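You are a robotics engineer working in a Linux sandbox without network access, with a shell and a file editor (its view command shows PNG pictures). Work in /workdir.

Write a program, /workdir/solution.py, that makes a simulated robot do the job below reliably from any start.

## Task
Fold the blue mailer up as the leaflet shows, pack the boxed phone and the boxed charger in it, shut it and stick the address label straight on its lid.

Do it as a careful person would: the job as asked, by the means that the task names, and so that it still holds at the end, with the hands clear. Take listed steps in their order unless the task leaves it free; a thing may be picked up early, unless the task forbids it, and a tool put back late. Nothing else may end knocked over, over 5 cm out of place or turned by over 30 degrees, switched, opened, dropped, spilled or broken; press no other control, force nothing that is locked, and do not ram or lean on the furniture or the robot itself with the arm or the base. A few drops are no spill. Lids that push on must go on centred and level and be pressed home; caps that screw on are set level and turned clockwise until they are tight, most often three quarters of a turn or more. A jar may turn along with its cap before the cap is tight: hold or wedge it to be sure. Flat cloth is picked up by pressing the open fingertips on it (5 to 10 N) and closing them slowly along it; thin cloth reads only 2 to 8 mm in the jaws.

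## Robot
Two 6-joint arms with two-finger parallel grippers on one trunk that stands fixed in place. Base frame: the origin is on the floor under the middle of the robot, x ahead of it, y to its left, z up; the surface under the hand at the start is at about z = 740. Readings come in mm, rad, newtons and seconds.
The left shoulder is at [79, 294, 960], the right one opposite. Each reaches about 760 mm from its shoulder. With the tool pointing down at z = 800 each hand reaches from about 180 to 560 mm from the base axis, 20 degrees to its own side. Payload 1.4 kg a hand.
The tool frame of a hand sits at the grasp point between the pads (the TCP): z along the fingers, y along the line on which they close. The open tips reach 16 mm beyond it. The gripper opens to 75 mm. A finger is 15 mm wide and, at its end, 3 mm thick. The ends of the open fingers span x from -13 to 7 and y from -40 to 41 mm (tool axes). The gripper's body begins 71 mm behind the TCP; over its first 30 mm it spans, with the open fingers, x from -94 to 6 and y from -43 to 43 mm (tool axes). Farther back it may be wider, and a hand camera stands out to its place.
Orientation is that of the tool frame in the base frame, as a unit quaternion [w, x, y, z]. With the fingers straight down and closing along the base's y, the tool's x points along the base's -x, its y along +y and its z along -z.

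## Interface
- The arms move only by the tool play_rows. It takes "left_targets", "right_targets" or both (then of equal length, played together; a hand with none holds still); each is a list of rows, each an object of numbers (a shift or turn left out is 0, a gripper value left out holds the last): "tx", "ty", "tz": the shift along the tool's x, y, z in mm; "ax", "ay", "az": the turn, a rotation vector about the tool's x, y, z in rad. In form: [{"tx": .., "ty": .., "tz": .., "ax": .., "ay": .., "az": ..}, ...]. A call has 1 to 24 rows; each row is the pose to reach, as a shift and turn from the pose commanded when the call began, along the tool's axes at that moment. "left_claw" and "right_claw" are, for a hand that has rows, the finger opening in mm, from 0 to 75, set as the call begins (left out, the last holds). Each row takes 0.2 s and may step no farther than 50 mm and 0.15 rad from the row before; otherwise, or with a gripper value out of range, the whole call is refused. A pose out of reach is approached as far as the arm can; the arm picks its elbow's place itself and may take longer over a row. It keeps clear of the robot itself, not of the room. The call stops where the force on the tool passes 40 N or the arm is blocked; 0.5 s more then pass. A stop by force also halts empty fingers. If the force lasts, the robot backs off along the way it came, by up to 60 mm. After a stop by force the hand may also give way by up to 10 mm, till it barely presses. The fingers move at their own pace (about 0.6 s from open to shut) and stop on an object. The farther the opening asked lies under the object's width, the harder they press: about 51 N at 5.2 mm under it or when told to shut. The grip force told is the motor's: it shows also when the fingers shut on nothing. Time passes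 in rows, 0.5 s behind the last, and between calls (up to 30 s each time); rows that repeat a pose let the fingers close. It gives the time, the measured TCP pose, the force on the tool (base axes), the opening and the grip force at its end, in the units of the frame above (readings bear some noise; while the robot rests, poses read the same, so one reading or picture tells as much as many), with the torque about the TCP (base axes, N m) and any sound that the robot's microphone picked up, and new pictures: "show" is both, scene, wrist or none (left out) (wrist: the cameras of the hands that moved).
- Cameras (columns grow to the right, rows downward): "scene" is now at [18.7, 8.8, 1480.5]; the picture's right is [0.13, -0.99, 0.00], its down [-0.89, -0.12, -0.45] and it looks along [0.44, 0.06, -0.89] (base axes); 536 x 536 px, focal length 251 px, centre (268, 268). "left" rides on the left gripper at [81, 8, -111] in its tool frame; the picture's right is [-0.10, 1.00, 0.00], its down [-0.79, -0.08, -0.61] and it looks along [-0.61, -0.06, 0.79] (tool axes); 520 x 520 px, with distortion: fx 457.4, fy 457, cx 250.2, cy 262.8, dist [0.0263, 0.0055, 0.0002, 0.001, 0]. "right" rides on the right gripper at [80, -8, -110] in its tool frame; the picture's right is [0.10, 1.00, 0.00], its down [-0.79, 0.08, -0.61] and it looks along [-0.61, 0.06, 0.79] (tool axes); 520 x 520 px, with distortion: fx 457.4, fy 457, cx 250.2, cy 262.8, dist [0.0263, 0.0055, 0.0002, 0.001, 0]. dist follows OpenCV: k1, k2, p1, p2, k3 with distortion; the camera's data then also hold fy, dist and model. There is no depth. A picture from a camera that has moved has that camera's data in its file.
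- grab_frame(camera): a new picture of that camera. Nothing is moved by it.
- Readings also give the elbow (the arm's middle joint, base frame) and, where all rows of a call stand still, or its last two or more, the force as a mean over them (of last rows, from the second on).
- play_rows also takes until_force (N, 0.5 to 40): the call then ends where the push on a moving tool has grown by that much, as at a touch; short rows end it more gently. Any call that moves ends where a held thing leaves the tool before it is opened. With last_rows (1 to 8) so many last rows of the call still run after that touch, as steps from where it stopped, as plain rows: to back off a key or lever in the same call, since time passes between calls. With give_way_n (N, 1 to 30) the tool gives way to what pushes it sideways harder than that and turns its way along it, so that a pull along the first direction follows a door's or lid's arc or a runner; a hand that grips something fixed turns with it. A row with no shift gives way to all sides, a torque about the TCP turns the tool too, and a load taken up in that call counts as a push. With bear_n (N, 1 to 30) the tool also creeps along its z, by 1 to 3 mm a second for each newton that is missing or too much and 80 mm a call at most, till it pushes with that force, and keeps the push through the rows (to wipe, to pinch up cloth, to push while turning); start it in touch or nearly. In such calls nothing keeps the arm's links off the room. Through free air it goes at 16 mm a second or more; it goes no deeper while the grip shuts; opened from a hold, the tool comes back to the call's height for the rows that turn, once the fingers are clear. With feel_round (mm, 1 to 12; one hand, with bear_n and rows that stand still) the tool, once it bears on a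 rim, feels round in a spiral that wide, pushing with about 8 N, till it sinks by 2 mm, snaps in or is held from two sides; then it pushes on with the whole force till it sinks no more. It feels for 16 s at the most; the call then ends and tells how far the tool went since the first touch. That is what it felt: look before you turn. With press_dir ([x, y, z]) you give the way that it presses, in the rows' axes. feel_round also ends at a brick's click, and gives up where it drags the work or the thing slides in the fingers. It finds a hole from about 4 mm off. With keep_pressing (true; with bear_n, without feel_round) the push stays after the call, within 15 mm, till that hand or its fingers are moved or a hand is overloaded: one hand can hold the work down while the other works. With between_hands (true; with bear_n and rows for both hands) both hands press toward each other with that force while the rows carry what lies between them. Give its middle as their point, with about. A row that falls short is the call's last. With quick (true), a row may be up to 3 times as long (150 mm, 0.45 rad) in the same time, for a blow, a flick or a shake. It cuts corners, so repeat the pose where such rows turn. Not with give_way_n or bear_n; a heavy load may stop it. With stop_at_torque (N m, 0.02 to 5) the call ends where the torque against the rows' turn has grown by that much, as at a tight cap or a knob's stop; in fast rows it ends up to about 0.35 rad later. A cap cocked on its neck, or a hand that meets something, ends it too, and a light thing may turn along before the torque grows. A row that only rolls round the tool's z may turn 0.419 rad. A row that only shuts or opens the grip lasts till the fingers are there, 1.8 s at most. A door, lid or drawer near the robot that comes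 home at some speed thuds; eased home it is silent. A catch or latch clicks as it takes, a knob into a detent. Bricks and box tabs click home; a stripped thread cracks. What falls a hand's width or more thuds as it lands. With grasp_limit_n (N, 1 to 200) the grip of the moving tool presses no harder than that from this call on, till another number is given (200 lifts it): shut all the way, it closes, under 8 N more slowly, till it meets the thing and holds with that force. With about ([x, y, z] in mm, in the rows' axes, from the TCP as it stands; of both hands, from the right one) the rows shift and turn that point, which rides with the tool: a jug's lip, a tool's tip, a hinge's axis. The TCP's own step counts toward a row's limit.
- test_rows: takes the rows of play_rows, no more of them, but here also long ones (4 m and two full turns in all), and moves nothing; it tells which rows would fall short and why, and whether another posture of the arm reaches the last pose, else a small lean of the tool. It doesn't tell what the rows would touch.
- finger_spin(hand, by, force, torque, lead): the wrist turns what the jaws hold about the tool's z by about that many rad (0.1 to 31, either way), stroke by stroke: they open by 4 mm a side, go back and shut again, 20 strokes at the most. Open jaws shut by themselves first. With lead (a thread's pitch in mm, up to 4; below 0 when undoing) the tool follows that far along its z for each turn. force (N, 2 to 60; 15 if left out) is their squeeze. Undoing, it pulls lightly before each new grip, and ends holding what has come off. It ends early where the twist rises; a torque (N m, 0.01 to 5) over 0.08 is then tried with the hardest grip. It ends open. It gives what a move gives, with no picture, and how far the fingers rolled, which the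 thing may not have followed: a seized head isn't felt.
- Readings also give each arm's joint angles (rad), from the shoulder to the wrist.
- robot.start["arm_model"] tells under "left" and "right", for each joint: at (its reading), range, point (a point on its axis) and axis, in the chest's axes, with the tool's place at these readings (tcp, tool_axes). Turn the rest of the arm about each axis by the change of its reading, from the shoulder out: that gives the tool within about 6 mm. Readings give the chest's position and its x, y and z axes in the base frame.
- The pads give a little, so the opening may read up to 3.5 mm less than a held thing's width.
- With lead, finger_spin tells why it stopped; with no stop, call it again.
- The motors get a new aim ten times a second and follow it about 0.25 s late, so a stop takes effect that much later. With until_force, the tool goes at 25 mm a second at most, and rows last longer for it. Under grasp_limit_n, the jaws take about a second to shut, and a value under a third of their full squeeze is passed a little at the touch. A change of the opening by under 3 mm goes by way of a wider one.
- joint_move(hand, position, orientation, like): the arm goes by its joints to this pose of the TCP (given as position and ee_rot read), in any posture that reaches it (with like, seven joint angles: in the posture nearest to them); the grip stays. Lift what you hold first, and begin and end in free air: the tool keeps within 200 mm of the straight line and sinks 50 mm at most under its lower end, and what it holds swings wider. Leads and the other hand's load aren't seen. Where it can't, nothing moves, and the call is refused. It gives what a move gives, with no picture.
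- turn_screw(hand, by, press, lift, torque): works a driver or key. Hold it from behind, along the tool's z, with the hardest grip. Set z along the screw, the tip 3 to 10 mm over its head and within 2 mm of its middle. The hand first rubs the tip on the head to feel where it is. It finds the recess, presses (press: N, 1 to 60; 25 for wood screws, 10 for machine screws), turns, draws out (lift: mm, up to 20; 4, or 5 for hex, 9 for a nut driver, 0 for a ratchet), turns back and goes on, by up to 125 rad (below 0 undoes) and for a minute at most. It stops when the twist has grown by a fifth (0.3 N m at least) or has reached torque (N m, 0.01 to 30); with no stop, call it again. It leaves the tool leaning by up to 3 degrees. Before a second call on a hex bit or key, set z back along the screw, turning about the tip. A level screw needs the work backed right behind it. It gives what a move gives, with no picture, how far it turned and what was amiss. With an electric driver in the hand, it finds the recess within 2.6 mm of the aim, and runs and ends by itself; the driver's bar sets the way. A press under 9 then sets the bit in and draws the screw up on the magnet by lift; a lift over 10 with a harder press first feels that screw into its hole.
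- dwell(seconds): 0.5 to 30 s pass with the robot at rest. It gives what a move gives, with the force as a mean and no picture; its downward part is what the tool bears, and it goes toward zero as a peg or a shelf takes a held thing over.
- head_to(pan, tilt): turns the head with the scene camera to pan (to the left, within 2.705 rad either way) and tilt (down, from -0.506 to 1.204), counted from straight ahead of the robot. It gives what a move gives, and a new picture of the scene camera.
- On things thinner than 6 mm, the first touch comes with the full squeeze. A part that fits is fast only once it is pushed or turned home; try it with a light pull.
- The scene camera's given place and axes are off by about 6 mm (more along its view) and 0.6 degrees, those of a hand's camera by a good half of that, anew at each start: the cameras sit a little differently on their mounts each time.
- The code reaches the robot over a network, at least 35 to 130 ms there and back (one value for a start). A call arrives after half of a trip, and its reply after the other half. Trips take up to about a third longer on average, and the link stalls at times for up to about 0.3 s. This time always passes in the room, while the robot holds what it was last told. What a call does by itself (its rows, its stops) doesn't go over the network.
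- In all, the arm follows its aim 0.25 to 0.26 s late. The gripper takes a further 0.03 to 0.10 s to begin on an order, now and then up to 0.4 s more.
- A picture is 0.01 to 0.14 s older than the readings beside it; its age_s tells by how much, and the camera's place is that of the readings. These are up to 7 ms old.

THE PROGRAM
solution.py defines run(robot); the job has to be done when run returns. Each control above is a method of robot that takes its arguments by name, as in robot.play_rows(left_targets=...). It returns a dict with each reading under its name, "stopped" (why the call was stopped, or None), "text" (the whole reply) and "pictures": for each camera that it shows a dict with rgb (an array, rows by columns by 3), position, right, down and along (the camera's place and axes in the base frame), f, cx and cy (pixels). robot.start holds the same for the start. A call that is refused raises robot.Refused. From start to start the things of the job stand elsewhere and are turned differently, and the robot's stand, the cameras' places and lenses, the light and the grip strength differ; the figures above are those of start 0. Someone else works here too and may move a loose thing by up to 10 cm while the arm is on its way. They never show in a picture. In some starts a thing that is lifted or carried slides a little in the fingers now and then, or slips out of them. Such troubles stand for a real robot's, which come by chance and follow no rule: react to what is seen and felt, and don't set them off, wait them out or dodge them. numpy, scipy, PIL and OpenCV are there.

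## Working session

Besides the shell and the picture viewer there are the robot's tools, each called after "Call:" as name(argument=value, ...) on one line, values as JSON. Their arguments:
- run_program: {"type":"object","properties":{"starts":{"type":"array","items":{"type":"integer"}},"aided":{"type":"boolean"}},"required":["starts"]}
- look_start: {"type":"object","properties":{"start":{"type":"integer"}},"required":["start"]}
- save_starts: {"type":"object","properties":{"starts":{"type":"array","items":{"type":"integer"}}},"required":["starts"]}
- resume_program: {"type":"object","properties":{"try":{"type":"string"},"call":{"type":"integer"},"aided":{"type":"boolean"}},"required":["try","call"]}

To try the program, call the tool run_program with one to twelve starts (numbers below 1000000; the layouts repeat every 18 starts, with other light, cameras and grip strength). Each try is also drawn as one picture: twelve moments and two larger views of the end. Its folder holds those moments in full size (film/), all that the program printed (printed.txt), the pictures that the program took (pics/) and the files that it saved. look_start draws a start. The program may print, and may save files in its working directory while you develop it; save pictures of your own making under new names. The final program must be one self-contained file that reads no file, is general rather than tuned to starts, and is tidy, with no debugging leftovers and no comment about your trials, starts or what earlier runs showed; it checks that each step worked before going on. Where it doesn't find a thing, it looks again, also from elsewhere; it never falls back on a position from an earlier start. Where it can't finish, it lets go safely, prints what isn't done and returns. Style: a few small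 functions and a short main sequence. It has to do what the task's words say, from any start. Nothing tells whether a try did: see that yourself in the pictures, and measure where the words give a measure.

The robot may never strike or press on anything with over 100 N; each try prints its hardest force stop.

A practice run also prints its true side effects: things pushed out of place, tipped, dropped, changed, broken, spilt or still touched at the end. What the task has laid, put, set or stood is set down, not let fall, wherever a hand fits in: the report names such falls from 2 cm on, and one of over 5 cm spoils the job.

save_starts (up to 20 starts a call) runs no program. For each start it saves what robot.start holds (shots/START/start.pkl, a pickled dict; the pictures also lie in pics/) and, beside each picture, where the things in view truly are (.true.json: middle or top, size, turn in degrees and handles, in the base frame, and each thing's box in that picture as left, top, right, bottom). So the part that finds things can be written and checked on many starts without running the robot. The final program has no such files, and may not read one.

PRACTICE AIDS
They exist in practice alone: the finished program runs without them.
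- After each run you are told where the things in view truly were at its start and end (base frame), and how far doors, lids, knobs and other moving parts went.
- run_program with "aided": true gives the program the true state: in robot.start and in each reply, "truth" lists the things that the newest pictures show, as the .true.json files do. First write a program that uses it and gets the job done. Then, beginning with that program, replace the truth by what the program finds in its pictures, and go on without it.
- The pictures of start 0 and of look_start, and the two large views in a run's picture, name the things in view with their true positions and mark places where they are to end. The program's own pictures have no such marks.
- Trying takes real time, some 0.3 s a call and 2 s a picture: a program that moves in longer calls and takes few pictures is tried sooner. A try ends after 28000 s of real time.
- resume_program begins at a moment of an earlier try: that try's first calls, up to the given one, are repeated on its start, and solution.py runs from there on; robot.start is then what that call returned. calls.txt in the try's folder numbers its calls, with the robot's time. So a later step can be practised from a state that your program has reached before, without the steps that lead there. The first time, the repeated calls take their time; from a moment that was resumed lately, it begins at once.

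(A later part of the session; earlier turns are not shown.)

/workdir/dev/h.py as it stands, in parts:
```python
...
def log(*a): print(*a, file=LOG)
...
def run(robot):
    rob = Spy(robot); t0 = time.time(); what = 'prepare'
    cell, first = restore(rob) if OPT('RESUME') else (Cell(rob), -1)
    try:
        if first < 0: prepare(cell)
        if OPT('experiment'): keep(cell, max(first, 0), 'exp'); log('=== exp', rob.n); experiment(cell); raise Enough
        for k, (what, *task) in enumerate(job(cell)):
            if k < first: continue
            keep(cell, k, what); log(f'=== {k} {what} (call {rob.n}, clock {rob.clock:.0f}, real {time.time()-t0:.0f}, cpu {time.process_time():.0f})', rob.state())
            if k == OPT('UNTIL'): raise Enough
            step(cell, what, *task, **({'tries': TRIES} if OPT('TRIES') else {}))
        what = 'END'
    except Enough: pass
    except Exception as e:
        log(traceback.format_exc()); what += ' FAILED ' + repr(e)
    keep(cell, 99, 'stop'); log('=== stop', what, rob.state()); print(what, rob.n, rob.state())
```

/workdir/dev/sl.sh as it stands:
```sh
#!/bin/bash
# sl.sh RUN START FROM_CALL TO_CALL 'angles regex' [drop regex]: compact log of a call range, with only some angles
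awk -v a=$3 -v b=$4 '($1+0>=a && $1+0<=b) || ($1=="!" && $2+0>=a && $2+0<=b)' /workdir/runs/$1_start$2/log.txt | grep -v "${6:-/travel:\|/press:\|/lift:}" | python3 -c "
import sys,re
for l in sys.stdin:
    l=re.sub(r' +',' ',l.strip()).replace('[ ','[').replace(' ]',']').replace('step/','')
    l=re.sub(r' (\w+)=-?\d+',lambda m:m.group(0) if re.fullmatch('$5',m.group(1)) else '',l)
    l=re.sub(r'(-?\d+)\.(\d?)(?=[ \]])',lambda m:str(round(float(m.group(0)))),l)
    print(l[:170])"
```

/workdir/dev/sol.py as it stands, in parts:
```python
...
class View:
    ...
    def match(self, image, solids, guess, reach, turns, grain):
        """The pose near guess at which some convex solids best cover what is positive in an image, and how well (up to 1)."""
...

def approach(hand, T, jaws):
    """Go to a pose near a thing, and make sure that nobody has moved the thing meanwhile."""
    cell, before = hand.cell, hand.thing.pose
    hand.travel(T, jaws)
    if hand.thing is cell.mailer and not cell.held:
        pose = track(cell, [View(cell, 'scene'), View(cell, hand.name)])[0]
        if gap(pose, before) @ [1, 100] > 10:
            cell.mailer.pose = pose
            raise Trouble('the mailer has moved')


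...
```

Call:
run_program(starts=[0,1,3,5,6,8,13,14], aided=true)

```text
start 0: the program ran to its end; ended at 568 s after 286 calls; force stops 0; side effects: pc mailer right inner is still touched; picture: runs/089_start0/film.png
truly, at the start (base frame, mm): blue mailer middle [376.0, 36.0, 741.0], turned -86.0 degrees; boxed phone middle [547.0, -158.0, 749.0], turned 46.0 degrees; blue mailer inside top [380.0, 37.0, 743.0], turned -86.0 degrees; boxed charger middle [366.0, -279.0, 750.0], turned 77.0 degrees; address label middle [414.0, 384.0, 815.0], turned -90.0 degrees; blue mailer left wall top middle [363.0, 196.0, 741.0], turned to -0.0 degrees (shut 90.0, open 0.0); blue mailer left outer wall middle [366.0, 161.0, 741.0], turned to -0.0 degrees (shut 90.0, open 0.0); blue mailer left inner wall middle [360.0, 229.0, 741.0], turned to -0.0 degrees (shut 90.0, open 0.0); blue mailer left front ear middle [286.0, 142.0, 741.0], turned to -0.0 degrees (shut 90.0, open 0.0); blue mailer left back ear middle [448.0, 155.0, 741.0], turned to 0.0 degrees (shut 90.0, open 0.0); blue mailer front wall middle [293.0, 30.0, 741.0], turned to 0.0 degrees (shut 90.0, open 0.0); blue mailer right front ear middle [303.0, -82.0, 741.0], turned to -0.0 degrees (shut 90.0, open 0.0); blue mailer back wall middle [459.0, 43.0, 741.0], turned to -0.0 degrees (shut 90.0, open 0.0); blue mailer left lid wing middle [531.0, 154.0, 741.0], turned to 0.0 degrees (shut 90.0, open 0.0); label feeder middle [457.0, 384.0, 777.0], turned -90.0 degrees; blue mailer right inner wall middle [391.0, -157.0, 741.0], turned to -0.0 degrees (shut 90.0, open 0.0)
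truly, at the end (base frame, mm): blue mailer middle [417.0, 24.0, 742.0], turned -97.0 degrees; boxed phone middle [550.0, -188.0, 749.0], turned 45.0 degrees; blue mailer inside top [421.0, 23.0, 743.0], turned -97.0 degrees; boxed charger middle [366.0, -279.0, 750.0], turned 77.0 degrees; address label middle [414.0, 384.0, 815.0], turned -90.0 degrees; blue mailer right inner wall middle [393.0, -169.0, 742.0], turned to 0.3 degrees (shut 90.0, open 0.0); blue mailer right wall top middle [398.0, -135.0, 742.0], turned to -0.4 degrees (shut 90.0, open 0.0); blue mailer right outer wall middle [402.0, -101.0, 742.0], turned to -0.0 degrees (shut 90.0, open 0.0); blue mailer right front ear middle [339.0, -80.0, 768.0], turned to -5.8 degrees (shut 90.0, open 0.0); blue mailer right back ear middle [469.0, -96.0, 768.0], turned to -7.4 degrees (shut 90.0, open 0.0); blue mailer right lid wing middle [502.0, -93.0, 845.0], turned to 0.0 degrees (shut 90.0, open 0.0); blue mailer front wall middle [354.0, 31.0, 770.0], turned to 67.4 degrees (shut 90.0, open 0.0); blue mailer back wall middle [481.0, 16.0, 771.0], turned to 66.0 degrees (shut 90.0, open 0.0); blue mailer left lid wing middle [527.0, 116.0, 845.0], turned to -0.0 degrees (shut 90.0, open 0.0); blue mailer left front ear middle [366.0, 143.0, 768.0], turned to -5.8 degrees (shut 90.0, open 0.0); blue mailer lid middle [515.0, 11.0, 845.0], turned to -1.2 degrees (shut 90.0, open 0.0)
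truly, parts that move: blue mailer left wall top turns from 90 (shut) to 0 (open) degrees: -0 at the start, -0.1 to 0.2 on the way, -0 at the end; blue mailer left outer wall turns from 90 (shut) to 0 (open) degrees: -0 at the start, -0 to 0.7 on the way, 0 at the end; blue mailer left inner wall turns from 90 (shut) to 0 (open) degrees: -0 at the start, -0 to 0.1 on the way, 0 at the end; blue mailer left front ear turns from 90 (shut) to 0 (open) degrees: -0 at the start, -19.6 to -0 on the way, -5.8 at the end; blue mailer left back ear turns from 90 (shut) to 0 (open) degrees: 0 at the start, -27.8 to 0 on the way, -7.5 at the end; blue mailer front wall turns from 90 (shut) to 0 (open) degrees: 0 at the start, 0 to 145.3 on the way, 67.4 at the end; blue mailer right front ear turns from 90 (shut) to 0 (open) degrees: -0 at the start, -19.6 to 1.4 on the way, -5.8 at the end; blue mailer back wall turns from 90 (shut) to 0 (open) degrees: -0 at the start, -0.4 to 147.7 on the way, 66 at the end
fold the front wall FAILED Trouble('fold the front wall') 286 M[417 24 -7.0] lfe=-6 lbe=-8 F=67 rfe=-6 B=66 rbe=-7

start 1: the program ran to its end; ended at 1408 s after 687 calls; force stops 2, the hardest at 40 N; side effects: pc mailer left inner is still touched; picture: runs/089_start1/film.png
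truly, at the start (base frame, mm): blue mailer middle [463.0, 248.0, 741.0], turned -98.0 degrees; boxed phone middle [478.0, -124.0, 749.0], turned -39.0 degrees; blue mailer inside top [467.0, 248.0, 743.0], turned -98.0 degrees; boxed charger middle [563.0, 17.0, 750.0], turned 147.0 degrees; address label middle [390.0, 582.0, 815.0], turned -79.0 degrees; blue mailer left front ear middle [398.0, 371.0, 741.0], turned to -0.0 degrees (shut 90.0, open 0.0); blue mailer front wall middle [381.0, 259.0, 741.0], turned to 0.0 degrees (shut 90.0, open 0.0); blue mailer left outer wall middle [480.0, 372.0, 741.0], turned to 0.0 degrees (shut 90.0, open 0.0); blue mailer right front ear middle [367.0, 148.0, 741.0], turned to -0.0 degrees (shut 90.0, open 0.0); blue mailer left wall top middle [485.0, 407.0, 741.0], turned to -0.0 degrees (shut 90.0, open 0.0); blue mailer right inner wall middle [437.0, 56.0, 741.0], turned to -0.0 degrees (shut 90.0, open 0.0); blue mailer left inner wall middle [490.0, 440.0, 742.0], turned to -0.0 degrees (shut 90.0, open 0.0); blue mailer right wall top middle [441.0, 90.0, 741.0], turned to -0.0 degrees (shut 90.0, open 0.0); blue mailer right outer wall middle [446.0, 124.0, 741.0], turned to -0.0 degrees (shut 90.0, open 0.0); blue mailer left back ear middle [559.0, 349.0, 742.0], turned to 0.0 degrees (shut 90.0, open 0.0); blue mailer back wall middle [546.0, 237.0, 741.0], turned to -0.0 degrees (shut 90.0, open 0.0)
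truly, at the end (base frame, mm): blue mailer middle [343.0, 140.0, 741.0], turned -103.0 degrees; boxed phone middle [385.0, -306.0, 749.0], turned -40.0 degrees; blue mailer inside top [347.0, 139.0, 743.0], turned -103.0 degrees; boxed charger middle [468.0, -148.0, 750.0], turned 141.0 degrees; address label middle [390.0, 582.0, 815.0], turned -79.0 degrees; blue mailer left inner wall middle [368.0, 254.0, 819.0], turned to 74.5 degrees (shut 90.0, open 0.0); blue mailer right front ear middle [286.0, 50.0, 774.0], turned to 62.9 degrees (shut 90.0, open 0.0); blue mailer right back ear middle [356.0, 43.0, 775.0], turned to 83.9 degrees (shut 90.0, open 0.0); blue mailer left front ear middle [330.0, 238.0, 774.0], turned to 82.5 degrees (shut 90.0, open 0.0); blue mailer front wall middle [288.0, 152.0, 772.0], turned to 82.0 degrees (shut 90.0, open 0.0); blue mailer right outer wall middle [316.0, 18.0, 742.0], turned to 1.6 degrees (shut 90.0, open 0.0); blue mailer left outer wall middle [368.0, 251.0, 766.0], turned to 51.0 degrees (shut 90.0, open 0.0); blue mailer back wall middle [398.0, 128.0, 773.0], turned to 80.5 degrees (shut 90.0, open 0.0); blue mailer left back ear middle [397.0, 223.0, 775.0], turned to 81.9 degrees (shut 90.0, open 0.0); blue mailer left lid wing middle [433.0, 228.0, 853.0], turned to 3.1 degrees (shut 90.0, open 0.0); blue mailer right wall top middle [308.0, -16.0, 743.0], turned to 0.1 degrees (shut 90.0, open 0.0)
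truly, parts that move: blue mailer left front ear turns from 90 (shut) to 0 (open) degrees: -0 at the start, -15.6 to 160.3 on the way, 82.5 at the end; blue mailer front wall turns from 90 (shut) to 0 (open) degrees: 0 at the start, 0 to 144.7 on the way, 82 at the end; blue mailer left outer wall turns from 90 (shut) to 0 (open) degrees: 0 at the start, 0 to 90.5 on the way, 51 at the end; blue mailer right front ear turns from 90 (shut) to 0 (open) degrees: -0 at the start, -15.6 to 156.6 on the way, 62.9 at the end; blue mailer left wall top turns from 90 (shut) to 0 (open) degrees: -0 at the start, -10.2 to 75.6 on the way, 5.8 at the end; blue mailer right inner wall turns from 90 (shut) to 0 (open) degrees: -0 at the start, -0 to 0.6 on the way, 0.4 at the end; blue mailer left inner wall turns from 90 (shut) to 0 (open) degrees: -0 at the start, -0.2 to 125.1 on the way, 74.5 at the end; blue mailer right wall top turns from 90 (shut) to 0 (open) degrees: -0 at the start, -0.5 to 0.8 on the way, 0.1 at the end
fold the left wall FAILED Trouble('stopped in row 2 (right hand): the force on the tool passed its limit at 40 N (the readings are from after the stop); the commanded pose is now the measured one') 687 M[343 140 -12.4] lfe=82 F=82 lo=51 rfe=63 lt=6 li=74 ro=2 lbe=82 B=80 rbe=84 rw=7 lw=3

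start 3: the program ran to its end; ended at 1523 s after 768 calls; force stops 0; side effects: pc label is still touched; picture: runs/089_start3/film.png
truly, at the start (base frame, mm): blue mailer middle [367.0, 50.0, 741.0], turned -96.0 degrees; boxed phone middle [354.0, -320.0, 749.0], turned 104.0 degrees; blue mailer inside top [371.0, 50.0, 743.0], turned -96.0 degrees; boxed charger middle [474.0, -181.0, 750.0], turned -45.0 degrees; address label middle [468.0, 358.0, 815.0], turned -101.0 degrees; blue mailer right inner wall middle [347.0, -143.0, 741.0], turned to -0.0 degrees (shut 90.0, open 0.0); blue mailer front wall middle [285.0, 59.0, 741.0], turned to 0.0 degrees (shut 90.0, open 0.0); blue mailer left front ear middle [298.0, 171.0, 741.0], turned to -0.0 degrees (shut 90.0, open 0.0); blue mailer right wall top middle [351.0, -109.0, 741.0], turned to -0.0 degrees (shut 90.0, open 0.0); blue mailer left outer wall middle [380.0, 174.0, 741.0], turned to -0.0 degrees (shut 90.0, open 0.0); blue mailer right outer wall middle [354.0, -74.0, 741.0], turned to -0.0 degrees (shut 90.0, open 0.0); blue mailer left wall top middle [384.0, 209.0, 741.0], turned to -0.0 degrees (shut 90.0, open 0.0); blue mailer right back ear middle [437.0, -70.0, 741.0], turned to 0.0 degrees (shut 90.0, open 0.0); blue mailer right front ear middle [274.0, -53.0, 741.0], turned to -0.0 degrees (shut 90.0, open 0.0); blue mailer left inner wall middle [387.0, 243.0, 741.0], turned to -0.0 degrees (shut 90.0, open 0.0); blue mailer back wall middle [450.0, 41.0, 741.0], turned to -0.0 degrees (shut 90.0, open 0.0)
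truly, at the end (base frame, mm): blue mailer middle [375.0, 38.0, 741.0], turned -92.0 degrees; address label middle [355.0, 229.0, 944.0], turned -95.0 degrees; blue mailer right wall top middle [372.0, -52.0, 805.0], turned to 82.8 degrees (shut 90.0, open 0.0); blue mailer left wall top middle [378.0, 128.0, 805.0], turned to 90.0 degrees (shut 90.0, open 0.0); blue mailer left outer wall middle [378.0, 131.0, 773.0], turned to 89.6 degrees (shut 90.0, open 0.0); blue mailer right outer wall middle [372.0, -56.0, 773.0], turned to 89.6 degrees (shut 90.0, open 0.0); blue mailer right lid wing middle [374.0, -44.0, 779.0], turned to 91.5 degrees (shut 90.0, open 0.0); blue mailer left lid wing middle [379.0, 119.0, 779.0], turned to 91.8 degrees (shut 90.0, open 0.0); blue mailer right inner wall middle [372.0, -49.0, 775.0], turned to 96.5 degrees (shut 90.0, open 0.0); blue mailer left inner wall middle [378.0, 124.0, 774.0], turned to 89.4 degrees (shut 90.0, open 0.0); blue mailer left front ear middle [345.0, 129.0, 774.0], turned to 89.4 degrees (shut 90.0, open 0.0); blue mailer right front ear middle [340.0, -51.0, 774.0], turned to 89.4 degrees (shut 90.0, open 0.0); label feeder middle [510.0, 350.0, 777.0], turned -101.0 degrees; blue mailer lid middle [375.0, 38.0, 802.0], turned to 91.3 degrees (shut 90.0, open 0.0); blue mailer back wall middle [426.0, 36.0, 773.0], turned to 91.2 degrees (shut 90.0, open 0.0); blue mailer tuck flap middle [326.0, 39.0, 772.0], turned to 88.1 degrees (shut 90.0, open 0.0)
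truly, parts that move: blue mailer right inner wall turns from 90 (shut) to 0 (open) degrees: -0 at the start, -0.2 to 111.7 on the way, 96.5 at the end; blue mailer front wall turns from 90 (shut) to 0 (open) degrees: 0 at the start, 0 to 145.4 on the way, 83.7 at the end; blue mailer left front ear turns from 90 (shut) to 0 (open) degrees: -0 at the start, -17.7 to 164.2 on the way, 89.4 at the end; blue mailer right wall top turns from 90 (shut) to 0 (open) degrees: -0 at the start, -0.4 to 96.2 on the way, 82.8 at the end; blue mailer left outer wall turns from 90 (shut) to 0 (open) degrees: -0 at the start, -0 to 90.6 on the way, 89.6 at the end; blue mailer right outer wall turns from 90 (shut) to 0 (open) degrees: -0 at the start, -0.7 to 90.4 on the way, 89.6 at the end; blue mailer left wall top turns from 90 (shut) to 0 (open) degrees: -0 at the start, -0.8 to 94.1 on the way, 90 at the end; blue mailer right back ear turns from 90 (shut) to 0 (open) degrees: 0 at the start, -27.3 to 160.5 on the way, 89.5 at the end
stick the label on FAILED Trouble('stick the label on') 768 M[375 38 -1.9] ri=96 F=84 lfe=89 rt=83 lo=90 ro=90 lt=90 rbe=90 rfe=89 li=89 B=91 rw=92 Lid=91 Tk=88 lbe=90 lw=92

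start 5: the program ran to its end; ended at 1224 s after 575 calls; force stops 1, the hardest at 40 N; side effects: pc mailer is still touched; pc mailer flap is still touched; picture: runs/089_start5/film.png
truly, at the start (base frame, mm): blue mailer middle [419.0, 102.0, 741.0], turned -121.0 degrees; boxed phone middle [368.0, -188.0, 749.0], turned 177.0 degrees; blue mailer inside top [423.0, 100.0, 743.0], turned -121.0 degrees; boxed charger middle [546.0, -204.0, 750.0], turned 47.0 degrees; address label middle [375.0, 544.0, 815.0], turned -94.0 degrees; blue mailer left front ear middle [407.0, 240.0, 741.0], turned to -0.0 degrees (shut 90.0, open 0.0); blue mailer front wall middle [348.0, 144.0, 741.0], turned to 0.0 degrees (shut 90.0, open 0.0); blue mailer left outer wall middle [483.0, 210.0, 741.0], turned to -0.0 degrees (shut 90.0, open 0.0); blue mailer left wall top middle [501.0, 239.0, 741.0], turned to -0.0 degrees (shut 90.0, open 0.0); blue mailer left inner wall middle [518.0, 269.0, 741.0], turned to -0.0 degrees (shut 90.0, open 0.0); blue mailer right inner wall middle [320.0, -65.0, 741.0], turned to -0.0 degrees (shut 90.0, open 0.0); blue mailer right wall top middle [338.0, -35.0, 741.0], turned to -0.0 degrees (shut 90.0, open 0.0); blue mailer right outer wall middle [355.0, -5.0, 741.0], turned to -0.0 degrees (shut 90.0, open 0.0); blue mailer right front ear middle [292.0, 47.0, 741.0], turned to -0.0 degrees (shut 90.0, open 0.0); blue mailer left back ear middle [547.0, 157.0, 741.0], turned to 0.0 degrees (shut 90.0, open 0.0); blue mailer back wall middle [491.0, 60.0, 741.0], turned to -0.0 degrees (shut 90.0, open 0.0)
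truly, at the end (base frame, mm): blue mailer middle [372.0, 62.0, 741.0], turned -89.0 degrees; boxed phone middle [367.0, -277.0, 749.0], turned 177.0 degrees; blue mailer inside top [376.0, 62.0, 743.0], turned -89.0 degrees; boxed charger middle [484.0, -236.0, 750.0], turned 47.0 degrees; blue mailer left inner wall middle [371.0, 148.0, 774.0], turned to 93.0 degrees (shut 90.0, open 0.0); blue mailer left outer wall middle [371.0, 155.0, 773.0], turned to 89.6 degrees (shut 90.0, open 0.0); blue mailer left front ear middle [342.0, 152.0, 771.0], turned to 89.4 degrees (shut 90.0, open 0.0); blue mailer left back ear middle [401.0, 152.0, 773.0], turned to 89.4 degrees (shut 90.0, open 0.0); blue mailer front wall middle [321.0, 61.0, 773.0], turned to 90.4 degrees (shut 90.0, open 0.0); blue mailer left wall top middle [371.0, 152.0, 805.0], turned to 86.4 degrees (shut 90.0, open 0.0); blue mailer back wall middle [425.0, 62.0, 773.0], turned to 87.3 degrees (shut 90.0, open 0.0); blue mailer lid middle [431.0, 63.0, 854.0], turned to -2.1 degrees (shut 90.0, open 0.0); blue mailer left lid wing middle [428.0, 168.0, 854.0], turned to 2.5 degrees (shut 90.0, open 0.0); blue mailer right front ear middle [344.0, -30.0, 771.0], turned to 86.7 degrees (shut 90.0, open 0.0); blue mailer right back ear middle [404.0, -30.0, 773.0], turned to 84.3 degrees (shut 90.0, open 0.0); blue mailer right inner wall middle [373.0, -41.0, 807.0], turned to 78.6 degrees (shut 90.0, open 0.0)
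truly, parts that move: blue mailer left front ear turns from 90 (shut) to 0 (open) degrees: -0 at the start, -22.5 to 161.8 on the way, 89.4 at the end; blue mailer front wall turns from 90 (shut) to 0 (open) degrees: 0 at the start, 0 to 147.5 on the way, 90.4 at the end; blue mailer left outer wall turns from 90 (shut) to 0 (open) degrees: -0 at the start, -0 to 90.5 on the way, 89.6 at the end; blue mailer left wall top turns from 90 (shut) to 0 (open) degrees: -0 at the start, -0.7 to 87.1 on the way, 86.4 at the end; blue mailer left inner wall turns from 90 (shut) to 0 (open) degrees: -0 at the start, -0.8 to 110.4 on the way, 93 at the end; blue mailer right inner wall turns from 90 (shut) to 0 (open) degrees: -0 at the start, -1.6 to 139.9 on the way, 78.6 at the end; blue mailer right wall top turns from 90 (shut) to 0 (open) degrees: -0 at the start, -2.3 to 90.1 on the way, 32.3 at the end; blue mailer right outer wall turns from 90 (shut) to 0 (open) degrees: -0 at the start, -0.8 to 91.1 on the way, 52.2 at the end
fold the right wall FAILED Trouble('fold the right wall') 575 M[372 62 0.5] lfe=89 F=90 lo=90 lt=86 li=93 ri=79 rt=32 ro=52 rfe=87 lbe=89 B=87 rbe=84 rw=8 Lid=-2 lw=2

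start 6: the program ran to its end; ended at 744 s after 384 calls; force stops 0; side effects: pc mailer right inner is still touched; picture: runs/089_start6/film.png
truly, at the start (base frame, mm): blue mailer middle [364.0, 65.0, 741.0], turned -57.0 degrees; boxed phone middle [240.0, -214.0, 749.0], turned -38.0 degrees; blue mailer inside top [367.0, 67.0, 743.0], turned -57.0 degrees; boxed charger middle [351.0, -260.0, 750.0], turned 174.0 degrees; address label middle [397.0, 407.0, 815.0], turned -68.0 degrees; blue mailer left outer wall middle [296.0, 169.0, 741.0], turned to -0.0 degrees (shut 90.0, open 0.0); blue mailer left wall top middle [277.0, 199.0, 741.0], turned to -0.0 degrees (shut 90.0, open 0.0); blue mailer left front ear middle [234.0, 114.0, 741.0], turned to -0.0 degrees (shut 90.0, open 0.0); blue mailer left back ear middle [371.0, 203.0, 741.0], turned to 0.0 degrees (shut 90.0, open 0.0); blue mailer front wall middle [295.0, 19.0, 741.0], turned to 0.0 degrees (shut 90.0, open 0.0); blue mailer left inner wall middle [258.0, 227.0, 741.0], turned to -0.0 degrees (shut 90.0, open 0.0); blue mailer back wall middle [434.0, 110.0, 741.0], turned to -0.0 degrees (shut 90.0, open 0.0); blue mailer right front ear middle [357.0, -74.0, 741.0], turned to -0.0 degrees (shut 90.0, open 0.0); blue mailer left lid wing middle [444.0, 242.0, 741.0], turned to 0.0 degrees (shut 90.0, open 0.0); blue mailer lid middle [502.0, 154.0, 741.0], turned to -0.0 degrees (shut 90.0, open 0.0); blue mailer right outer wall middle [432.0, -40.0, 741.0], turned to -0.0 degrees (shut 90.0, open 0.0)
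truly, at the end (base frame, mm): blue mailer middle [418.0, 56.0, 742.0], turned -102.0 degrees; boxed phone middle [240.0, -214.0, 749.0], turned -38.0 degrees; blue mailer inside top [421.0, 55.0, 743.0], turned -102.0 degrees; boxed charger middle [351.0, -260.0, 750.0], turned 174.0 degrees; address label middle [397.0, 407.0, 815.0], turned -68.0 degrees; blue mailer right inner wall middle [379.0, -134.0, 741.0], turned to 0.5 degrees (shut 90.0, open 0.0); blue mailer right wall top middle [386.0, -101.0, 741.0], turned to -0.5 degrees (shut 90.0, open 0.0); blue mailer right outer wall middle [393.0, -67.0, 742.0], turned to -0.0 degrees (shut 90.0, open 0.0); blue mailer right front ear middle [332.0, -42.0, 769.0], turned to -1.3 degrees (shut 90.0, open 0.0); blue mailer right back ear middle [461.0, -68.0, 767.0], turned to -7.0 degrees (shut 90.0, open 0.0); blue mailer right lid wing middle [495.0, -67.0, 843.0], turned to -0.0 degrees (shut 90.0, open 0.0); blue mailer front wall middle [354.0, 69.0, 770.0], turned to 65.6 degrees (shut 90.0, open 0.0); blue mailer back wall middle [481.0, 43.0, 770.0], turned to 64.7 degrees (shut 90.0, open 0.0); blue mailer left front ear middle [377.0, 179.0, 769.0], turned to -1.3 degrees (shut 90.0, open 0.0); blue mailer left lid wing middle [537.0, 139.0, 843.0], turned to 0.0 degrees (shut 90.0, open 0.0); blue mailer lid middle [516.0, 36.0, 843.0], turned to -1.3 degrees (shut 90.0, open 0.0)
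truly, parts that move: blue mailer left outer wall turns from 90 (shut) to 0 (open) degrees: -0 at the start, -0 to 0.7 on the way, 0 at the end; blue mailer left wall top turns from 90 (shut) to 0 (open) degrees: -0 at the start, -0.1 to 0.3 on the way, 0 at the end; blue mailer left front ear turns from 90 (shut) to 0 (open) degrees: -0 at the start, -9.7 to 0.3 on the way, -1.3 at the end; blue mailer left back ear turns from 90 (shut) to 0 (open) degrees: 0 at the start, -26.2 to 0.1 on the way, -7 at the end; blue mailer front wall turns from 90 (shut) to 0 (open) degrees: 0 at the start, 0 to 140.9 on the way, 65.6 at the end; blue mailer left inner wall turns from 90 (shut) to 0 (open) degrees: -0 at the start, -0 to 0.2 on the way, 0 at the end; blue mailer back wall turns from 90 (shut) to 0 (open) degrees: -0 at the start, -1 to 148.1 on the way, 64.7 at the end; blue mailer right front ear turns from 90 (shut) to 0 (open) degrees: -0 at the start, -9.7 to 1.4 on the way, -1.3 at the end
fold the front wall FAILED Trouble('fold the front wall') 384 M[418 56 -11.3] lbe=-7 F=66 B=65 rbe=-7

start 8: the program ran to its end; ended at 1778 s after 922 calls; force stops 0; side effects: pc label is still touched; picture: runs/089_start8/film.png
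truly, at the start (base frame, mm): blue mailer middle [440.0, 92.0, 741.0], turned -70.0 degrees; boxed phone middle [627.0, -104.0, 749.0], turned -108.0 degrees; blue mailer inside top [443.0, 93.0, 743.0], turned -70.0 degrees; boxed charger middle [430.0, -237.0, 750.0], turned 1.0 degrees; address label middle [416.0, 495.0, 815.0], turned -69.0 degrees; blue mailer left front ear middle [324.0, 169.0, 741.0], turned to -0.0 degrees (shut 90.0, open 0.0); blue mailer left outer wall middle [397.0, 209.0, 741.0], turned to 0.0 degrees (shut 90.0, open 0.0); blue mailer left wall top middle [385.0, 242.0, 741.0], turned to 0.0 degrees (shut 90.0, open 0.0); blue mailer left inner wall middle [373.0, 274.0, 741.0], turned to 0.0 degrees (shut 90.0, open 0.0); blue mailer front wall middle [362.0, 63.0, 742.0], turned to 0.0 degrees (shut 90.0, open 0.0); blue mailer left back ear middle [478.0, 225.0, 741.0], turned to 0.0 degrees (shut 90.0, open 0.0); blue mailer right front ear middle [402.0, -42.0, 742.0], turned to -0.0 degrees (shut 90.0, open 0.0); blue mailer back wall middle [518.0, 120.0, 741.0], turned to 0.0 degrees (shut 90.0, open 0.0); blue mailer left lid wing middle [558.0, 247.0, 741.0], turned to 0.0 degrees (shut 90.0, open 0.0); blue mailer right outer wall middle [482.0, -26.0, 742.0], turned to -0.0 degrees (shut 90.0, open 0.0); blue mailer lid middle [594.0, 148.0, 741.0], turned to -0.0 degrees (shut 90.0, open 0.0)
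truly, at the end (base frame, mm): blue mailer middle [370.0, 40.0, 741.0], turned -90.0 degrees; address label middle [351.0, 226.0, 945.0], turned -95.0 degrees; blue mailer right wall top middle [370.0, -51.0, 805.0], turned to 87.1 degrees (shut 90.0, open 0.0); blue mailer left wall top middle [371.0, 130.0, 804.0], turned to 92.1 degrees (shut 90.0, open 0.0); blue mailer right lid wing middle [373.0, -43.0, 779.0], turned to 89.1 degrees (shut 90.0, open 0.0); blue mailer right outer wall middle [370.0, -54.0, 773.0], turned to 89.5 degrees (shut 90.0, open 0.0); blue mailer left lid wing middle [374.0, 122.0, 779.0], turned to 89.0 degrees (shut 90.0, open 0.0); blue mailer left outer wall middle [371.0, 133.0, 773.0], turned to 89.6 degrees (shut 90.0, open 0.0); blue mailer right inner wall middle [370.0, -47.0, 774.0], turned to 92.2 degrees (shut 90.0, open 0.0); blue mailer left inner wall middle [371.0, 126.0, 774.0], turned to 87.2 degrees (shut 90.0, open 0.0); blue mailer right front ear middle [338.0, -50.0, 774.0], turned to 89.4 degrees (shut 90.0, open 0.0); blue mailer left front ear middle [339.0, 130.0, 774.0], turned to 89.4 degrees (shut 90.0, open 0.0); blue mailer lid middle [372.0, 40.0, 802.0], turned to 92.7 degrees (shut 90.0, open 0.0); blue mailer back wall middle [422.0, 39.0, 773.0], turned to 89.9 degrees (shut 90.0, open 0.0); blue mailer tuck flap middle [322.0, 40.0, 772.0], turned to 86.6 degrees (shut 90.0, open 0.0); blue mailer front wall middle [316.0, 40.0, 773.0], turned to 84.1 degrees (shut 90.0, open 0.0)
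truly, parts that move: blue mailer left front ear turns from 90 (shut) to 0 (open) degrees: -0 at the start, -21 to 159.8 on the way, 89.4 at the end; blue mailer left outer wall turns from 90 (shut) to 0 (open) degrees: 0 at the start, 0 to 90.4 on the way, 89.6 at the end; blue mailer left wall top turns from 90 (shut) to 0 (open) degrees: 0 at the start, -0.8 to 92.1 on the way, 92.1 at the end; blue mailer left inner wall turns from 90 (shut) to 0 (open) degrees: 0 at the start, -0.7 to 110.8 on the way, 87.2 at the end; blue mailer front wall turns from 90 (shut) to 0 (open) degrees: 0 at the start, 0 to 146.9 on the way, 84.1 at the end; blue mailer left back ear turns from 90 (shut) to 0 (open) degrees: 0 at the start, -28.4 to 168.8 on the way, 89.4 at the end; blue mailer right front ear turns from 90 (shut) to 0 (open) degrees: -0 at the start, -21 to 166.6 on the way, 89.4 at the end; blue mailer back wall turns from 90 (shut) to 0 (open) degrees: 0 at the start, -0.3 to 147.9 on the way, 89.9 at the end
stick the label on FAILED Trouble('stick the label on') 922 M[370 40 -0.4] lfe=89 lo=90 lt=92 li=87 F=84 lbe=89 rfe=89 B=90 lw=89 ro=90 Lid=93 rt=87 ri=92 rbe=89 Tk=87 rw=89

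start 13: the program ran to its end; ended at 281 s after 142 calls; force stops 0; side effects: none; picture: runs/089_start13/film.png
truly, at the start (base frame, mm): blue mailer middle [410.0, 77.0, 741.0], turned -100.0 degrees; boxed phone middle [329.0, -210.0, 749.0], turned 108.0 degrees; blue mailer inside top [414.0, 76.0, 743.0], turned -100.0 degrees; boxed charger middle [478.0, -219.0, 750.0], turned -45.0 degrees; address label middle [366.0, 457.0, 815.0], turned -85.0 degrees; blue mailer left front ear middle [349.0, 202.0, 741.0], turned to -0.0 degrees (shut 90.0, open 0.0); blue mailer left outer wall middle [431.0, 200.0, 741.0], turned to -0.0 degrees (shut 90.0, open 0.0); blue mailer front wall middle [328.0, 91.0, 741.0], turned to 0.0 degrees (shut 90.0, open 0.0); blue mailer left wall top middle [437.0, 234.0, 741.0], turned to -0.0 degrees (shut 90.0, open 0.0); blue mailer left inner wall middle [443.0, 268.0, 741.0], turned to -0.0 degrees (shut 90.0, open 0.0); blue mailer left back ear middle [509.0, 174.0, 741.0], turned to 0.0 degrees (shut 90.0, open 0.0); blue mailer back wall middle [492.0, 62.0, 741.0], turned to -0.0 degrees (shut 90.0, open 0.0); blue mailer right front ear middle [310.0, -20.0, 741.0], turned to -0.0 degrees (shut 90.0, open 0.0); blue mailer right outer wall middle [388.0, -46.0, 741.0], turned to -0.0 degrees (shut 90.0, open 0.0); blue mailer left lid wing middle [590.0, 152.0, 741.0], turned to 0.0 degrees (shut 90.0, open 0.0); blue mailer lid middle [572.0, 49.0, 741.0], turned to -0.0 degrees (shut 90.0, open 0.0)
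truly, at the end (base frame, mm): blue mailer middle [367.0, 40.0, 742.0], turned -88.0 degrees; boxed phone middle [328.0, -302.0, 749.0], turned 107.0 degrees; blue mailer inside top [371.0, 40.0, 743.0], turned -88.0 degrees; boxed charger middle [478.0, -253.0, 750.0], turned -45.0 degrees; address label middle [366.0, 457.0, 815.0], turned -85.0 degrees; blue mailer left inner wall middle [361.0, 233.0, 742.0], turned to 0.1 degrees (shut 90.0, open 0.0); blue mailer right inner wall middle [374.0, -154.0, 742.0], turned to -0.0 degrees (shut 90.0, open 0.0); blue mailer left wall top middle [362.0, 200.0, 742.0], turned to -0.0 degrees (shut 90.0, open 0.0); blue mailer right wall top middle [373.0, -120.0, 742.0], turned to -0.0 degrees (shut 90.0, open 0.0); blue mailer left outer wall middle [363.0, 165.0, 742.0], turned to 0.1 degrees (shut 90.0, open 0.0); blue mailer right outer wall middle [371.0, -85.0, 742.0], turned to 0.0 degrees (shut 90.0, open 0.0); blue mailer left back ear middle [445.0, 155.0, 742.0], turned to 0.0 degrees (shut 90.0, open 0.0); blue mailer right back ear middle [453.0, -70.0, 742.0], turned to 0.1 degrees (shut 90.0, open 0.0); blue mailer left front ear middle [282.0, 150.0, 743.0], turned to 0.1 degrees (shut 90.0, open 0.0); blue mailer right front ear middle [290.0, -75.0, 743.0], turned to 0.0 degrees (shut 90.0, open 0.0); blue mailer left lid wing middle [528.0, 150.0, 742.0], turned to 0.0 degrees (shut 90.0, open 0.0)
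truly, parts that move: blue mailer left front ear turns from 90 (shut) to 0 (open) degrees: -0 at the start, -0 to 0.1 on the way, 0.1 at the end; blue mailer left outer wall turns from 90 (shut) to 0 (open) degrees: -0 at the start, -0 to 0.1 on the way, 0.1 at the end; blue mailer front wall turns from 90 (shut) to 0 (open) degrees: 0 at the start, 0 to 18.1 on the way, 3 at the end; blue mailer left wall top turns from 90 (shut) to 0 (open) degrees: -0 at the start, -0 to 0.3 on the way, -0 at the end; blue mailer left inner wall turns from 90 (shut) to 0 (open) degrees: -0 at the start, -0 to 0.2 on the way, 0.1 at the end; blue mailer left back ear turns from 90 (shut) to 0 (open) degrees: 0 at the start, 0 to 0 on the way, 0 at the end; blue mailer back wall turns from 90 (shut) to 0 (open) degrees: -0 at the start, -0.1 to -0 on the way, -0 at the end; blue mailer right front ear turns from 90 (shut) to 0 (open) degrees: -0 at the start, -0 to -0 on the way, 0 at the end
start the front wall FAILED Trouble('start the front wall') 142 M[367 40 2.0] F=3

start 14: the program ran to its end; ended at 1553 s after 777 calls; force stops 2, the hardest at 40 N; side effects: none; picture: runs/089_start14/film.png
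truly, at the start (base frame, mm): blue mailer middle [403.0, 11.0, 741.0], turned -111.0 degrees; boxed phone middle [408.0, -277.0, 749.0], turned -83.0 degrees; blue mailer inside top [407.0, 10.0, 743.0], turned -111.0 degrees; boxed charger middle [563.0, -248.0, 750.0], turned -2.0 degrees; address label middle [356.0, 364.0, 815.0], turned -72.0 degrees; blue mailer right inner wall middle [333.0, -169.0, 741.0], turned to -0.0 degrees (shut 90.0, open 0.0); blue mailer right wall top middle [345.0, -138.0, 741.0], turned to -0.0 degrees (shut 90.0, open 0.0); blue mailer right outer wall middle [358.0, -105.0, 741.0], turned to -0.0 degrees (shut 90.0, open 0.0); blue mailer left front ear middle [368.0, 146.0, 741.0], turned to -0.0 degrees (shut 90.0, open 0.0); blue mailer front wall middle [326.0, 41.0, 741.0], turned to 0.0 degrees (shut 90.0, open 0.0); blue mailer right back ear middle [438.0, -123.0, 741.0], turned to 0.0 degrees (shut 90.0, open 0.0); blue mailer right front ear middle [286.0, -64.0, 741.0], turned to -0.0 degrees (shut 90.0, open 0.0); blue mailer left outer wall middle [448.0, 128.0, 741.0], turned to -0.0 degrees (shut 90.0, open 0.0); blue mailer right lid wing middle [518.0, -147.0, 741.0], turned to 0.0 degrees (shut 90.0, open 0.0); blue mailer left wall top middle [461.0, 160.0, 741.0], turned to -0.0 degrees (shut 90.0, open 0.0); blue mailer left inner wall middle [473.0, 192.0, 741.0], turned to -0.0 degrees (shut 90.0, open 0.0)
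truly, at the end (base frame, mm): blue mailer middle [323.0, 25.0, 741.0], turned -92.0 degrees; address label middle [330.0, -2.0, 836.0], turned -92.0 degrees; blue mailer right lid wing middle [316.0, -57.0, 814.0], turned to 89.0 degrees (shut 90.0, open 0.0); blue mailer left lid wing middle [322.0, 108.0, 814.0], turned to 88.7 degrees (shut 90.0, open 0.0); blue mailer right wall top middle [320.0, -65.0, 805.0], turned to 85.5 degrees (shut 90.0, open 0.0); blue mailer left wall top middle [326.0, 115.0, 804.0], turned to 94.5 degrees (shut 90.0, open 0.0); blue mailer right outer wall middle [320.0, -69.0, 773.0], turned to 89.6 degrees (shut 90.0, open 0.0); blue mailer left outer wall middle [326.0, 118.0, 773.0], turned to 89.6 degrees (shut 90.0, open 0.0); blue mailer right inner wall middle [320.0, -61.0, 774.0], turned to 93.8 degrees (shut 90.0, open 0.0); blue mailer left inner wall middle [326.0, 111.0, 773.0], turned to 84.9 degrees (shut 90.0, open 0.0); blue mailer lid middle [332.0, 25.0, 833.0], turned to 53.8 degrees (shut 90.0, open 0.0); label feeder middle [398.0, 377.0, 777.0], turned -71.0 degrees; blue mailer left front ear middle [294.0, 116.0, 773.0], turned to 89.4 degrees (shut 90.0, open 0.0); blue mailer tuck flap middle [264.0, 27.0, 863.0], turned to 32.5 degrees (shut 90.0, open 0.0); blue mailer back wall middle [374.0, 23.0, 773.0], turned to 91.2 degrees (shut 90.0, open 0.0); blue mailer front wall middle [269.0, 27.0, 773.0], turned to 84.8 degrees (shut 90.0, open 0.0)
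truly, parts that move: blue mailer right inner wall turns from 90 (shut) to 0 (open) degrees: -0 at the start, -0.6 to 110 on the way, 93.8 at the end; blue mailer right wall top turns from 90 (shut) to 0 (open) degrees: -0 at the start, -0.6 to 88.5 on the way, 85.5 at the end; blue mailer right outer wall turns from 90 (shut) to 0 (open) degrees: -0 at the start, -0.7 to 90.5 on the way, 89.6 at the end; blue mailer left front ear turns from 90 (shut) to 0 (open) degrees: -0 at the start, -20.5 to 163 on the way, 89.4 at the end; blue mailer front wall turns from 90 (shut) to 0 (open) degrees: 0 at the start, 0 to 146.7 on the way, 84.8 at the end; blue mailer right back ear turns from 90 (shut) to 0 (open) degrees: 0 at the start, -27.1 to 162.4 on the way, 89.5 at the end; blue mailer right front ear turns from 90 (shut) to 0 (open) degrees: -0 at the start, -20.5 to 163.1 on the way, 89.4 at the end; blue mailer left outer wall turns from 90 (shut) to 0 (open) degrees: -0 at the start, -0.6 to 90.5 on the way, 89.6 at the end
END 777 M[323 25 -1.9] ri=94 rt=86 ro=90 lfe=89 F=85 rbe=90 rfe=89 lo=90 rw=89 lt=94 li=85 B=91 Lid=54 Tk=32 lbe=90 lw=89
```

```bash
cd /workdir
cat > dev/ov2.sh <<'EOF'
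#!/bin/bash
# ov2.sh RUN [starts]: per step: first call, number of tries (TRACK lines), troubles
R=$1; shift
for d in $(if [ $# -gt 0 ]; then for s in $@; do echo /workdir/runs/${R}_start$s; done; else ls -d /workdir/runs/${R}_start*; fi); do python3 - $d <<'PY'
import sys,re
d=sys.argv[1]; out=[]; last=None
for l in open(d+'/log.txt'):
    m=re.match(r'=== (\d+) .*\(call (\d+), clock (\d+)',l)
    if m: out.append(f'| {m[1]}@{m[2]}')
    elif 'TROUBLE' in l: out.append('T<'+re.sub(r"Trouble|stopped in row \d+ |the |\(readings.*|[()']",'',l.split('TROUBLE')[1].strip())[:44]+'>')
    elif l.startswith('=== stop'): out.append('|| '+re.sub(r'\(.*\)','',l[9:].split(' M[')[0].strip())[:60])
    elif 'TRACK' in l and out and 'approach' not in l: out[-1]+='.'
    elif 'REFUSED' in l: out.append('REFUSED')
print(d.split('_')[-1],' '.join(out))
PY
done
EOF
bash dev/ov2.sh 089; grep -h "===" runs/089_start8/log.txt | sed 's/ M\[.*//' | awk '{printf "%s; ", $0}' | sed 's/=== //g; s/call //g; s/clock //g'
```

```text
start0 | 0@55.... | 1@87.. | 2@112. | 3@128. | 4@141........... || fold the front wall FAILED Trouble
start1 | 0@55............ | 1@164.. | 2@197. | 3@213. | 4@226. | 5@246 T<right hand: force on tool passed its limit a>........... | 6@378.. | 7@403. | 8@421.. | 9@445 T<an arm could not reach>........... T<an arm could not reach>........... T<an arm could not reach> T<, reprsys.exc_info[1]; _let_gocell> || fold the left wall FAILED Trouble
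start13 | 0@55......... || start the front wall FAILED Trouble
start14 | 0@54....... | 1@117. T<right hand: force on tool passed its limit a>... | 2@154. | 3@170. | 4@183. | 5@203....... | 6@284.. | 7@309. | 8@329.. | 9@353. | 10@398.. | 11@472. | 12@494. | 13@515.. | 14@535.. | 15@559... | 16@595.. | 17@670 T<left hand: force on tool passed its limit at>...... || END
start3 | 0@55....... | 1@116.. | 2@141. | 3@157. | 4@169. | 5@189....... | 6@269....... | 7@341. | 8@358.. | 9@382.. | 10@477..... | 11@554. | 12@576. | 13@597.. | 14@617.. T<mailer has moved>... | 15@659.. | 16@682. | 17@723. T<mailer has moved>. T<label is not where it was>. T<label is not where it was>. || stick the label on FAILED Trouble
start5 | 0@56.. T<left hand: force on tool passed its limit at>........ | 1@151.. | 2@186. | 3@202. | 4@215. | 5@235.. | 6@259....... | 7@330. | 8@349.. | 9@377. | 10@443.... || fold the right wall FAILED Trouble
start6 | 0@55....... | 1@109.... | 2@162. | 3@178. | 4@191................. || fold the front wall FAILED Trouble
start8 | 0@55............... | 1@176.. | 2@201. | 3@217. | 4@230...... | 5@328.. | 6@352............ | 7@478. | 8@497..... | 9@543. | 10@605... | 11@726. | 12@751. | 13@770.. | 14@790.. | 15@814.. | 16@838. | 17@878. T<mailer has moved>. T<label is not where it was>. T<label is not where it was>. || stick the label on FAILED Trouble
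0 start the front wall (55, 126, real 132, cpu 22); 1 raise the back wall (176, 332, real 317, cpu 42); 2 fold the back wall (201, 386, real 363, cpu 47); 3 lift the front wall (217, 422, real 401, cpu 49); 4 fold the front wall (230, 447, real 428, cpu 52); 5 fold the left front ear (328, 617, real 587, cpu 63); 6 fold the right front ear (352, 680, real 641, cpu 67); 7 fold the right back ear (478, 952, real 855, cpu 88); 8 fold the left back ear (497, 1003, real 898, cpu 91); 9 fold the left wall (543, 1103, real 973, cpu 99); 10 fold the right wall (605, 1215, real 1070, cpu 103); 11 pack the phone (726, 1430, real 1256, cpu 112); 12 pack the charger (751, 1483, real 1294, cpu 117); 13 fold the left wing (770, 1517, real 1318, cpu 119); 14 fold the right wing (790, 1552, real 1349, cpu 122); 15 fold the tuck flap (814, 1595, real 1384, cpu 125); 16 shut the lid (838, 1645, real 1429, cpu 128); 17 stick the label on (878, 1694, real 1482, cpu 131); stop stick the label on FAILED Trouble('stick the label on'); 
```

```bash
cd /workdir; bash dev/sl.sh 089 0 112 175 'F|B' | cut -c1-135; echo; bash dev/sl.sh 089 6 188 212 'F|B'| cut -c1-135
```

```text
112 TRACK ['s', 'l'] err [0 -1 0] F:13/15 B:39/38 (1.1s)
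115 fold_back:1084 l [209 47 82] e[-2 1 -1] w0 g37 r10 | M[375 34 3] t1 F=15 B=38
117 fold_back:1085 l [-4 27 97] e[-15 4 -4] w0 g36 r5 | M[375 34 3] F=15 B=119
118 fold_back:1086 l [6 22 49] e[-8 2 2] w0 g36 r9 | M[375 34 3] F=15 B=136
119 fold_back/bear_down:984 l [2 23 44] e[-4 1 -4] w0 g37 r11 | M[375 34 3] F=15 B=139
120 fold_back/bear_down:984 l [-2 23 41] e[-4 0 -4] w0 g37 r13 | M[375 34 3] F=15 B=142
121 fold_back/bear_down:984 l [-6 24 37] e[-4 1 -4] w0 g36 r17 | M[375 34 3] F=15 B=145
122 fold_back/bear_down:984 l [-7 25 34] e[-2 0 -3] w0 g37 r16 | M[375 34 3] F=15 B=148
123 fold_back:1088 l [-2 21 38] e[5 -4 4] w0 g37 r10 | M[375 34 3] F=15 B=147
124 fold_back:1089 l [90 45 169] e[0 0 -2] w0 g36 r10 | M[375 34 3] F=15 B=84
128 TRACK ['s', 'l'] err [0 -1 0] lbe:0/-11 B:84/84 rbe:-0/-11 (0.8s)
134 pry_front:1001 l [-86 45 0] e[-5 0 -1] w59 g10 r17 | M[373 34 3] F=15 B=83
135 pry_front:1002 l [-83 45 9] e[2 0 -1] w58 g11 r16 | M[373 34 3] F=32 B=83
136 pry_front:1005 l [-75 46 24] e[2 1 4] w47 g15 r17 | M[373 34 3] F=58 B=65
137 pry_front:1006 l [-77 45 25] e[-1 0 5] w53 g0 r9 | M[376 34 2] F=26 B=63
138 pry_front:1007 l [-88 45 84] e[0 0 -1] w70 g0 r9 | M[376 34 2] F=26 B=63
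141 TRACK ['s', 'l'] err [0 -2 0] lbe:-0/-10 F:24/26 B:63/63 rbe:-0/-10 (1.1s)
147 fold_front:1068 l [-90 9 15] e[-3 4 5] w34 g16 r8 | M[376 34 3] F=29 B=63
148 fold_front:1070 l [-85 9 32] e[1 4 3] w18 g16 r6 | M[376 34 3] F=49 B=63
149 fold_front:1070 l [-54 9 46] e[-3 4 -2] w2 g46 r9 | M[375 34 3] F=89 B=64
150 fold_front:1071 l [-26 9 37] e[-1 4 -2] w2 g51 r12 | M[375 34 3] F=126 B=52
151 fold_front:1073 l [-19 14 24] e[-4 5 -7] w26 g2 r3 | M[375 34 3] F=124 B=56
152 fold_front:1074 l [-18 14 30] e[-1 0 1] w26 g2 r5 | M[375 34 3] F=127 B=61
153 fold_front:1075 l [-9 20 40] e[-4 1 -4] w26 g1 r5 | M[384 35 1] F=119 B=62
154 fold_front/bear_down:984 l [-8 25 35] e[1 4 -5] w26 g1 r5 | M[384 35 1] F=124 B=62
155 fold_front/bear_down:984 l [-11 32 21] e[-3 7 -14] w25 g4 r15 | M[384 35 1] F=135 B=62
156 fold_front/bear_down:984 l [-9 33 19] e[2 1 -2] w26 g14 r21 | M[384 35 1] F=138 B=62
157 fold_front/bear_down:984 l [-9 33 18] e[0 0 -1] w26 g14 r26 | M[384 35 1] F=139 B=62
! 158 ['stopped in row 6 (left hand): the held thing left the tool; the commanded pose is now the measured one']
159 fold_front:1077 l [-61 32 84] e[6 -1 -3] w25 g0 r5 | M[399 34 -1] F=64 B=64
162 TRACK ['s', 'l'] err [0 0 0] lbe:-0/-7 F:64/64 B:62/64 rbe:-0/-7 (1.0s)
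168 TRACK ['s', 'l'] err [0 0 0] lbe:-0/-7 B:61/64 rbe:-0/-7 (0.5s)
172 TRACK ['s', 'r'] err [-2 -1 0] lbe:-0/-7 B:60/64 rbe:-0/-7 (0.5s)
174 slide_mailer/together:954 l [-4 238 3] e[-4 -2 -3] w0 g40 r8 | M[398 34 -1] F=64 B=64
174 slide_mailer/together:954 r [-3 -242 4] e[-3 -2 -2] w0 g39 r9 | M[398 34 -1] F=64 B=64
175 slide_mailer/together:954 l [5 229 1] e[5 3 1] w0 g39 r8 | M[399 35 -1] F=64 B=64
175 slide_mailer/together:954 r [-3 -227 2] e[-3 -1 2] w0 g39 r3 | M[399 35 -1] F=64 B=64

188 pry_front:1007 l [-91 46 85] e[-2 1 0] w70 g0 r7 | M[356 50 -4] F=24 B=63
191 TRACK ['s', 'l'] err [-2 -2 0] lbe:-0/-10 F:23/24 B:63/63 rbe:-0/-10 (1.1s)
197 fold_front:1068 l [-91 7 13] e[-4 2 2] w38 g21 r14 | M[356 50 -4] F=24 B=64
198 fold_front:1070 l [-88 7 31] e[-3 2 1] w19 g22 r9 | M[356 50 -4] F=44 B=64
199 fold_front:1070 l [-54 7 48] e[-3 2 0] w3 g25 r8 | M[356 50 -4] F=88 B=64
200 fold_front:1071 l [-25 7 40] e[-1 2 0] w2 g55 r10 | M[356 50 -4] F=125 B=51
201 fold_front:1073 l [-17 12 26] e[-2 5 -8] w26 g2 r2 | M[358 50 -4] F=122 B=56
202 fold_front:1074 l [-16 13 31] e[-1 0 0] w26 g2 r5 | M[358 50 -4] F=126 B=61
203 fold_front:1075 l [-7 20 40] e[-2 0 -4] w26 g1 r4 | M[369 51 -7] F=114 B=62
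204 fold_front/bear_down:984 l [-6 24 32] e[1 4 -8] w26 g1 r8 | M[370 51 -8] F=119 B=62
205 fold_front/bear_down:984 l [-10 29 18] e[-4 5 -14] w26 g4 r15 | M[371 51 -8] F=128 B=62
! 206 ['stopped in row 3 (left hand): the held thing left the tool; the commanded pose is now the measured one']
207 fold_front/bear_down:984 l [-9 40 6] e[1 11 -12] w24 g0 r19 | M[394 47 -13] F=82 B=64
208 fold_front/bear_down:984 l [-9 42 4] e[0 2 -2] w24 g0 r29 | M[395 47 -13] F=81 B=64
209 fold_front:1077 l [-54 43 75] e[13 1 1] w25 g0 r3 | M[392 48 -12] F=57 B=64
212 TRACK ['s', 'l'] err [-1 -2 0] lbe:-0/-7 F:57/57 B:63/64 rbe:-0/-7 (1.0s)
```

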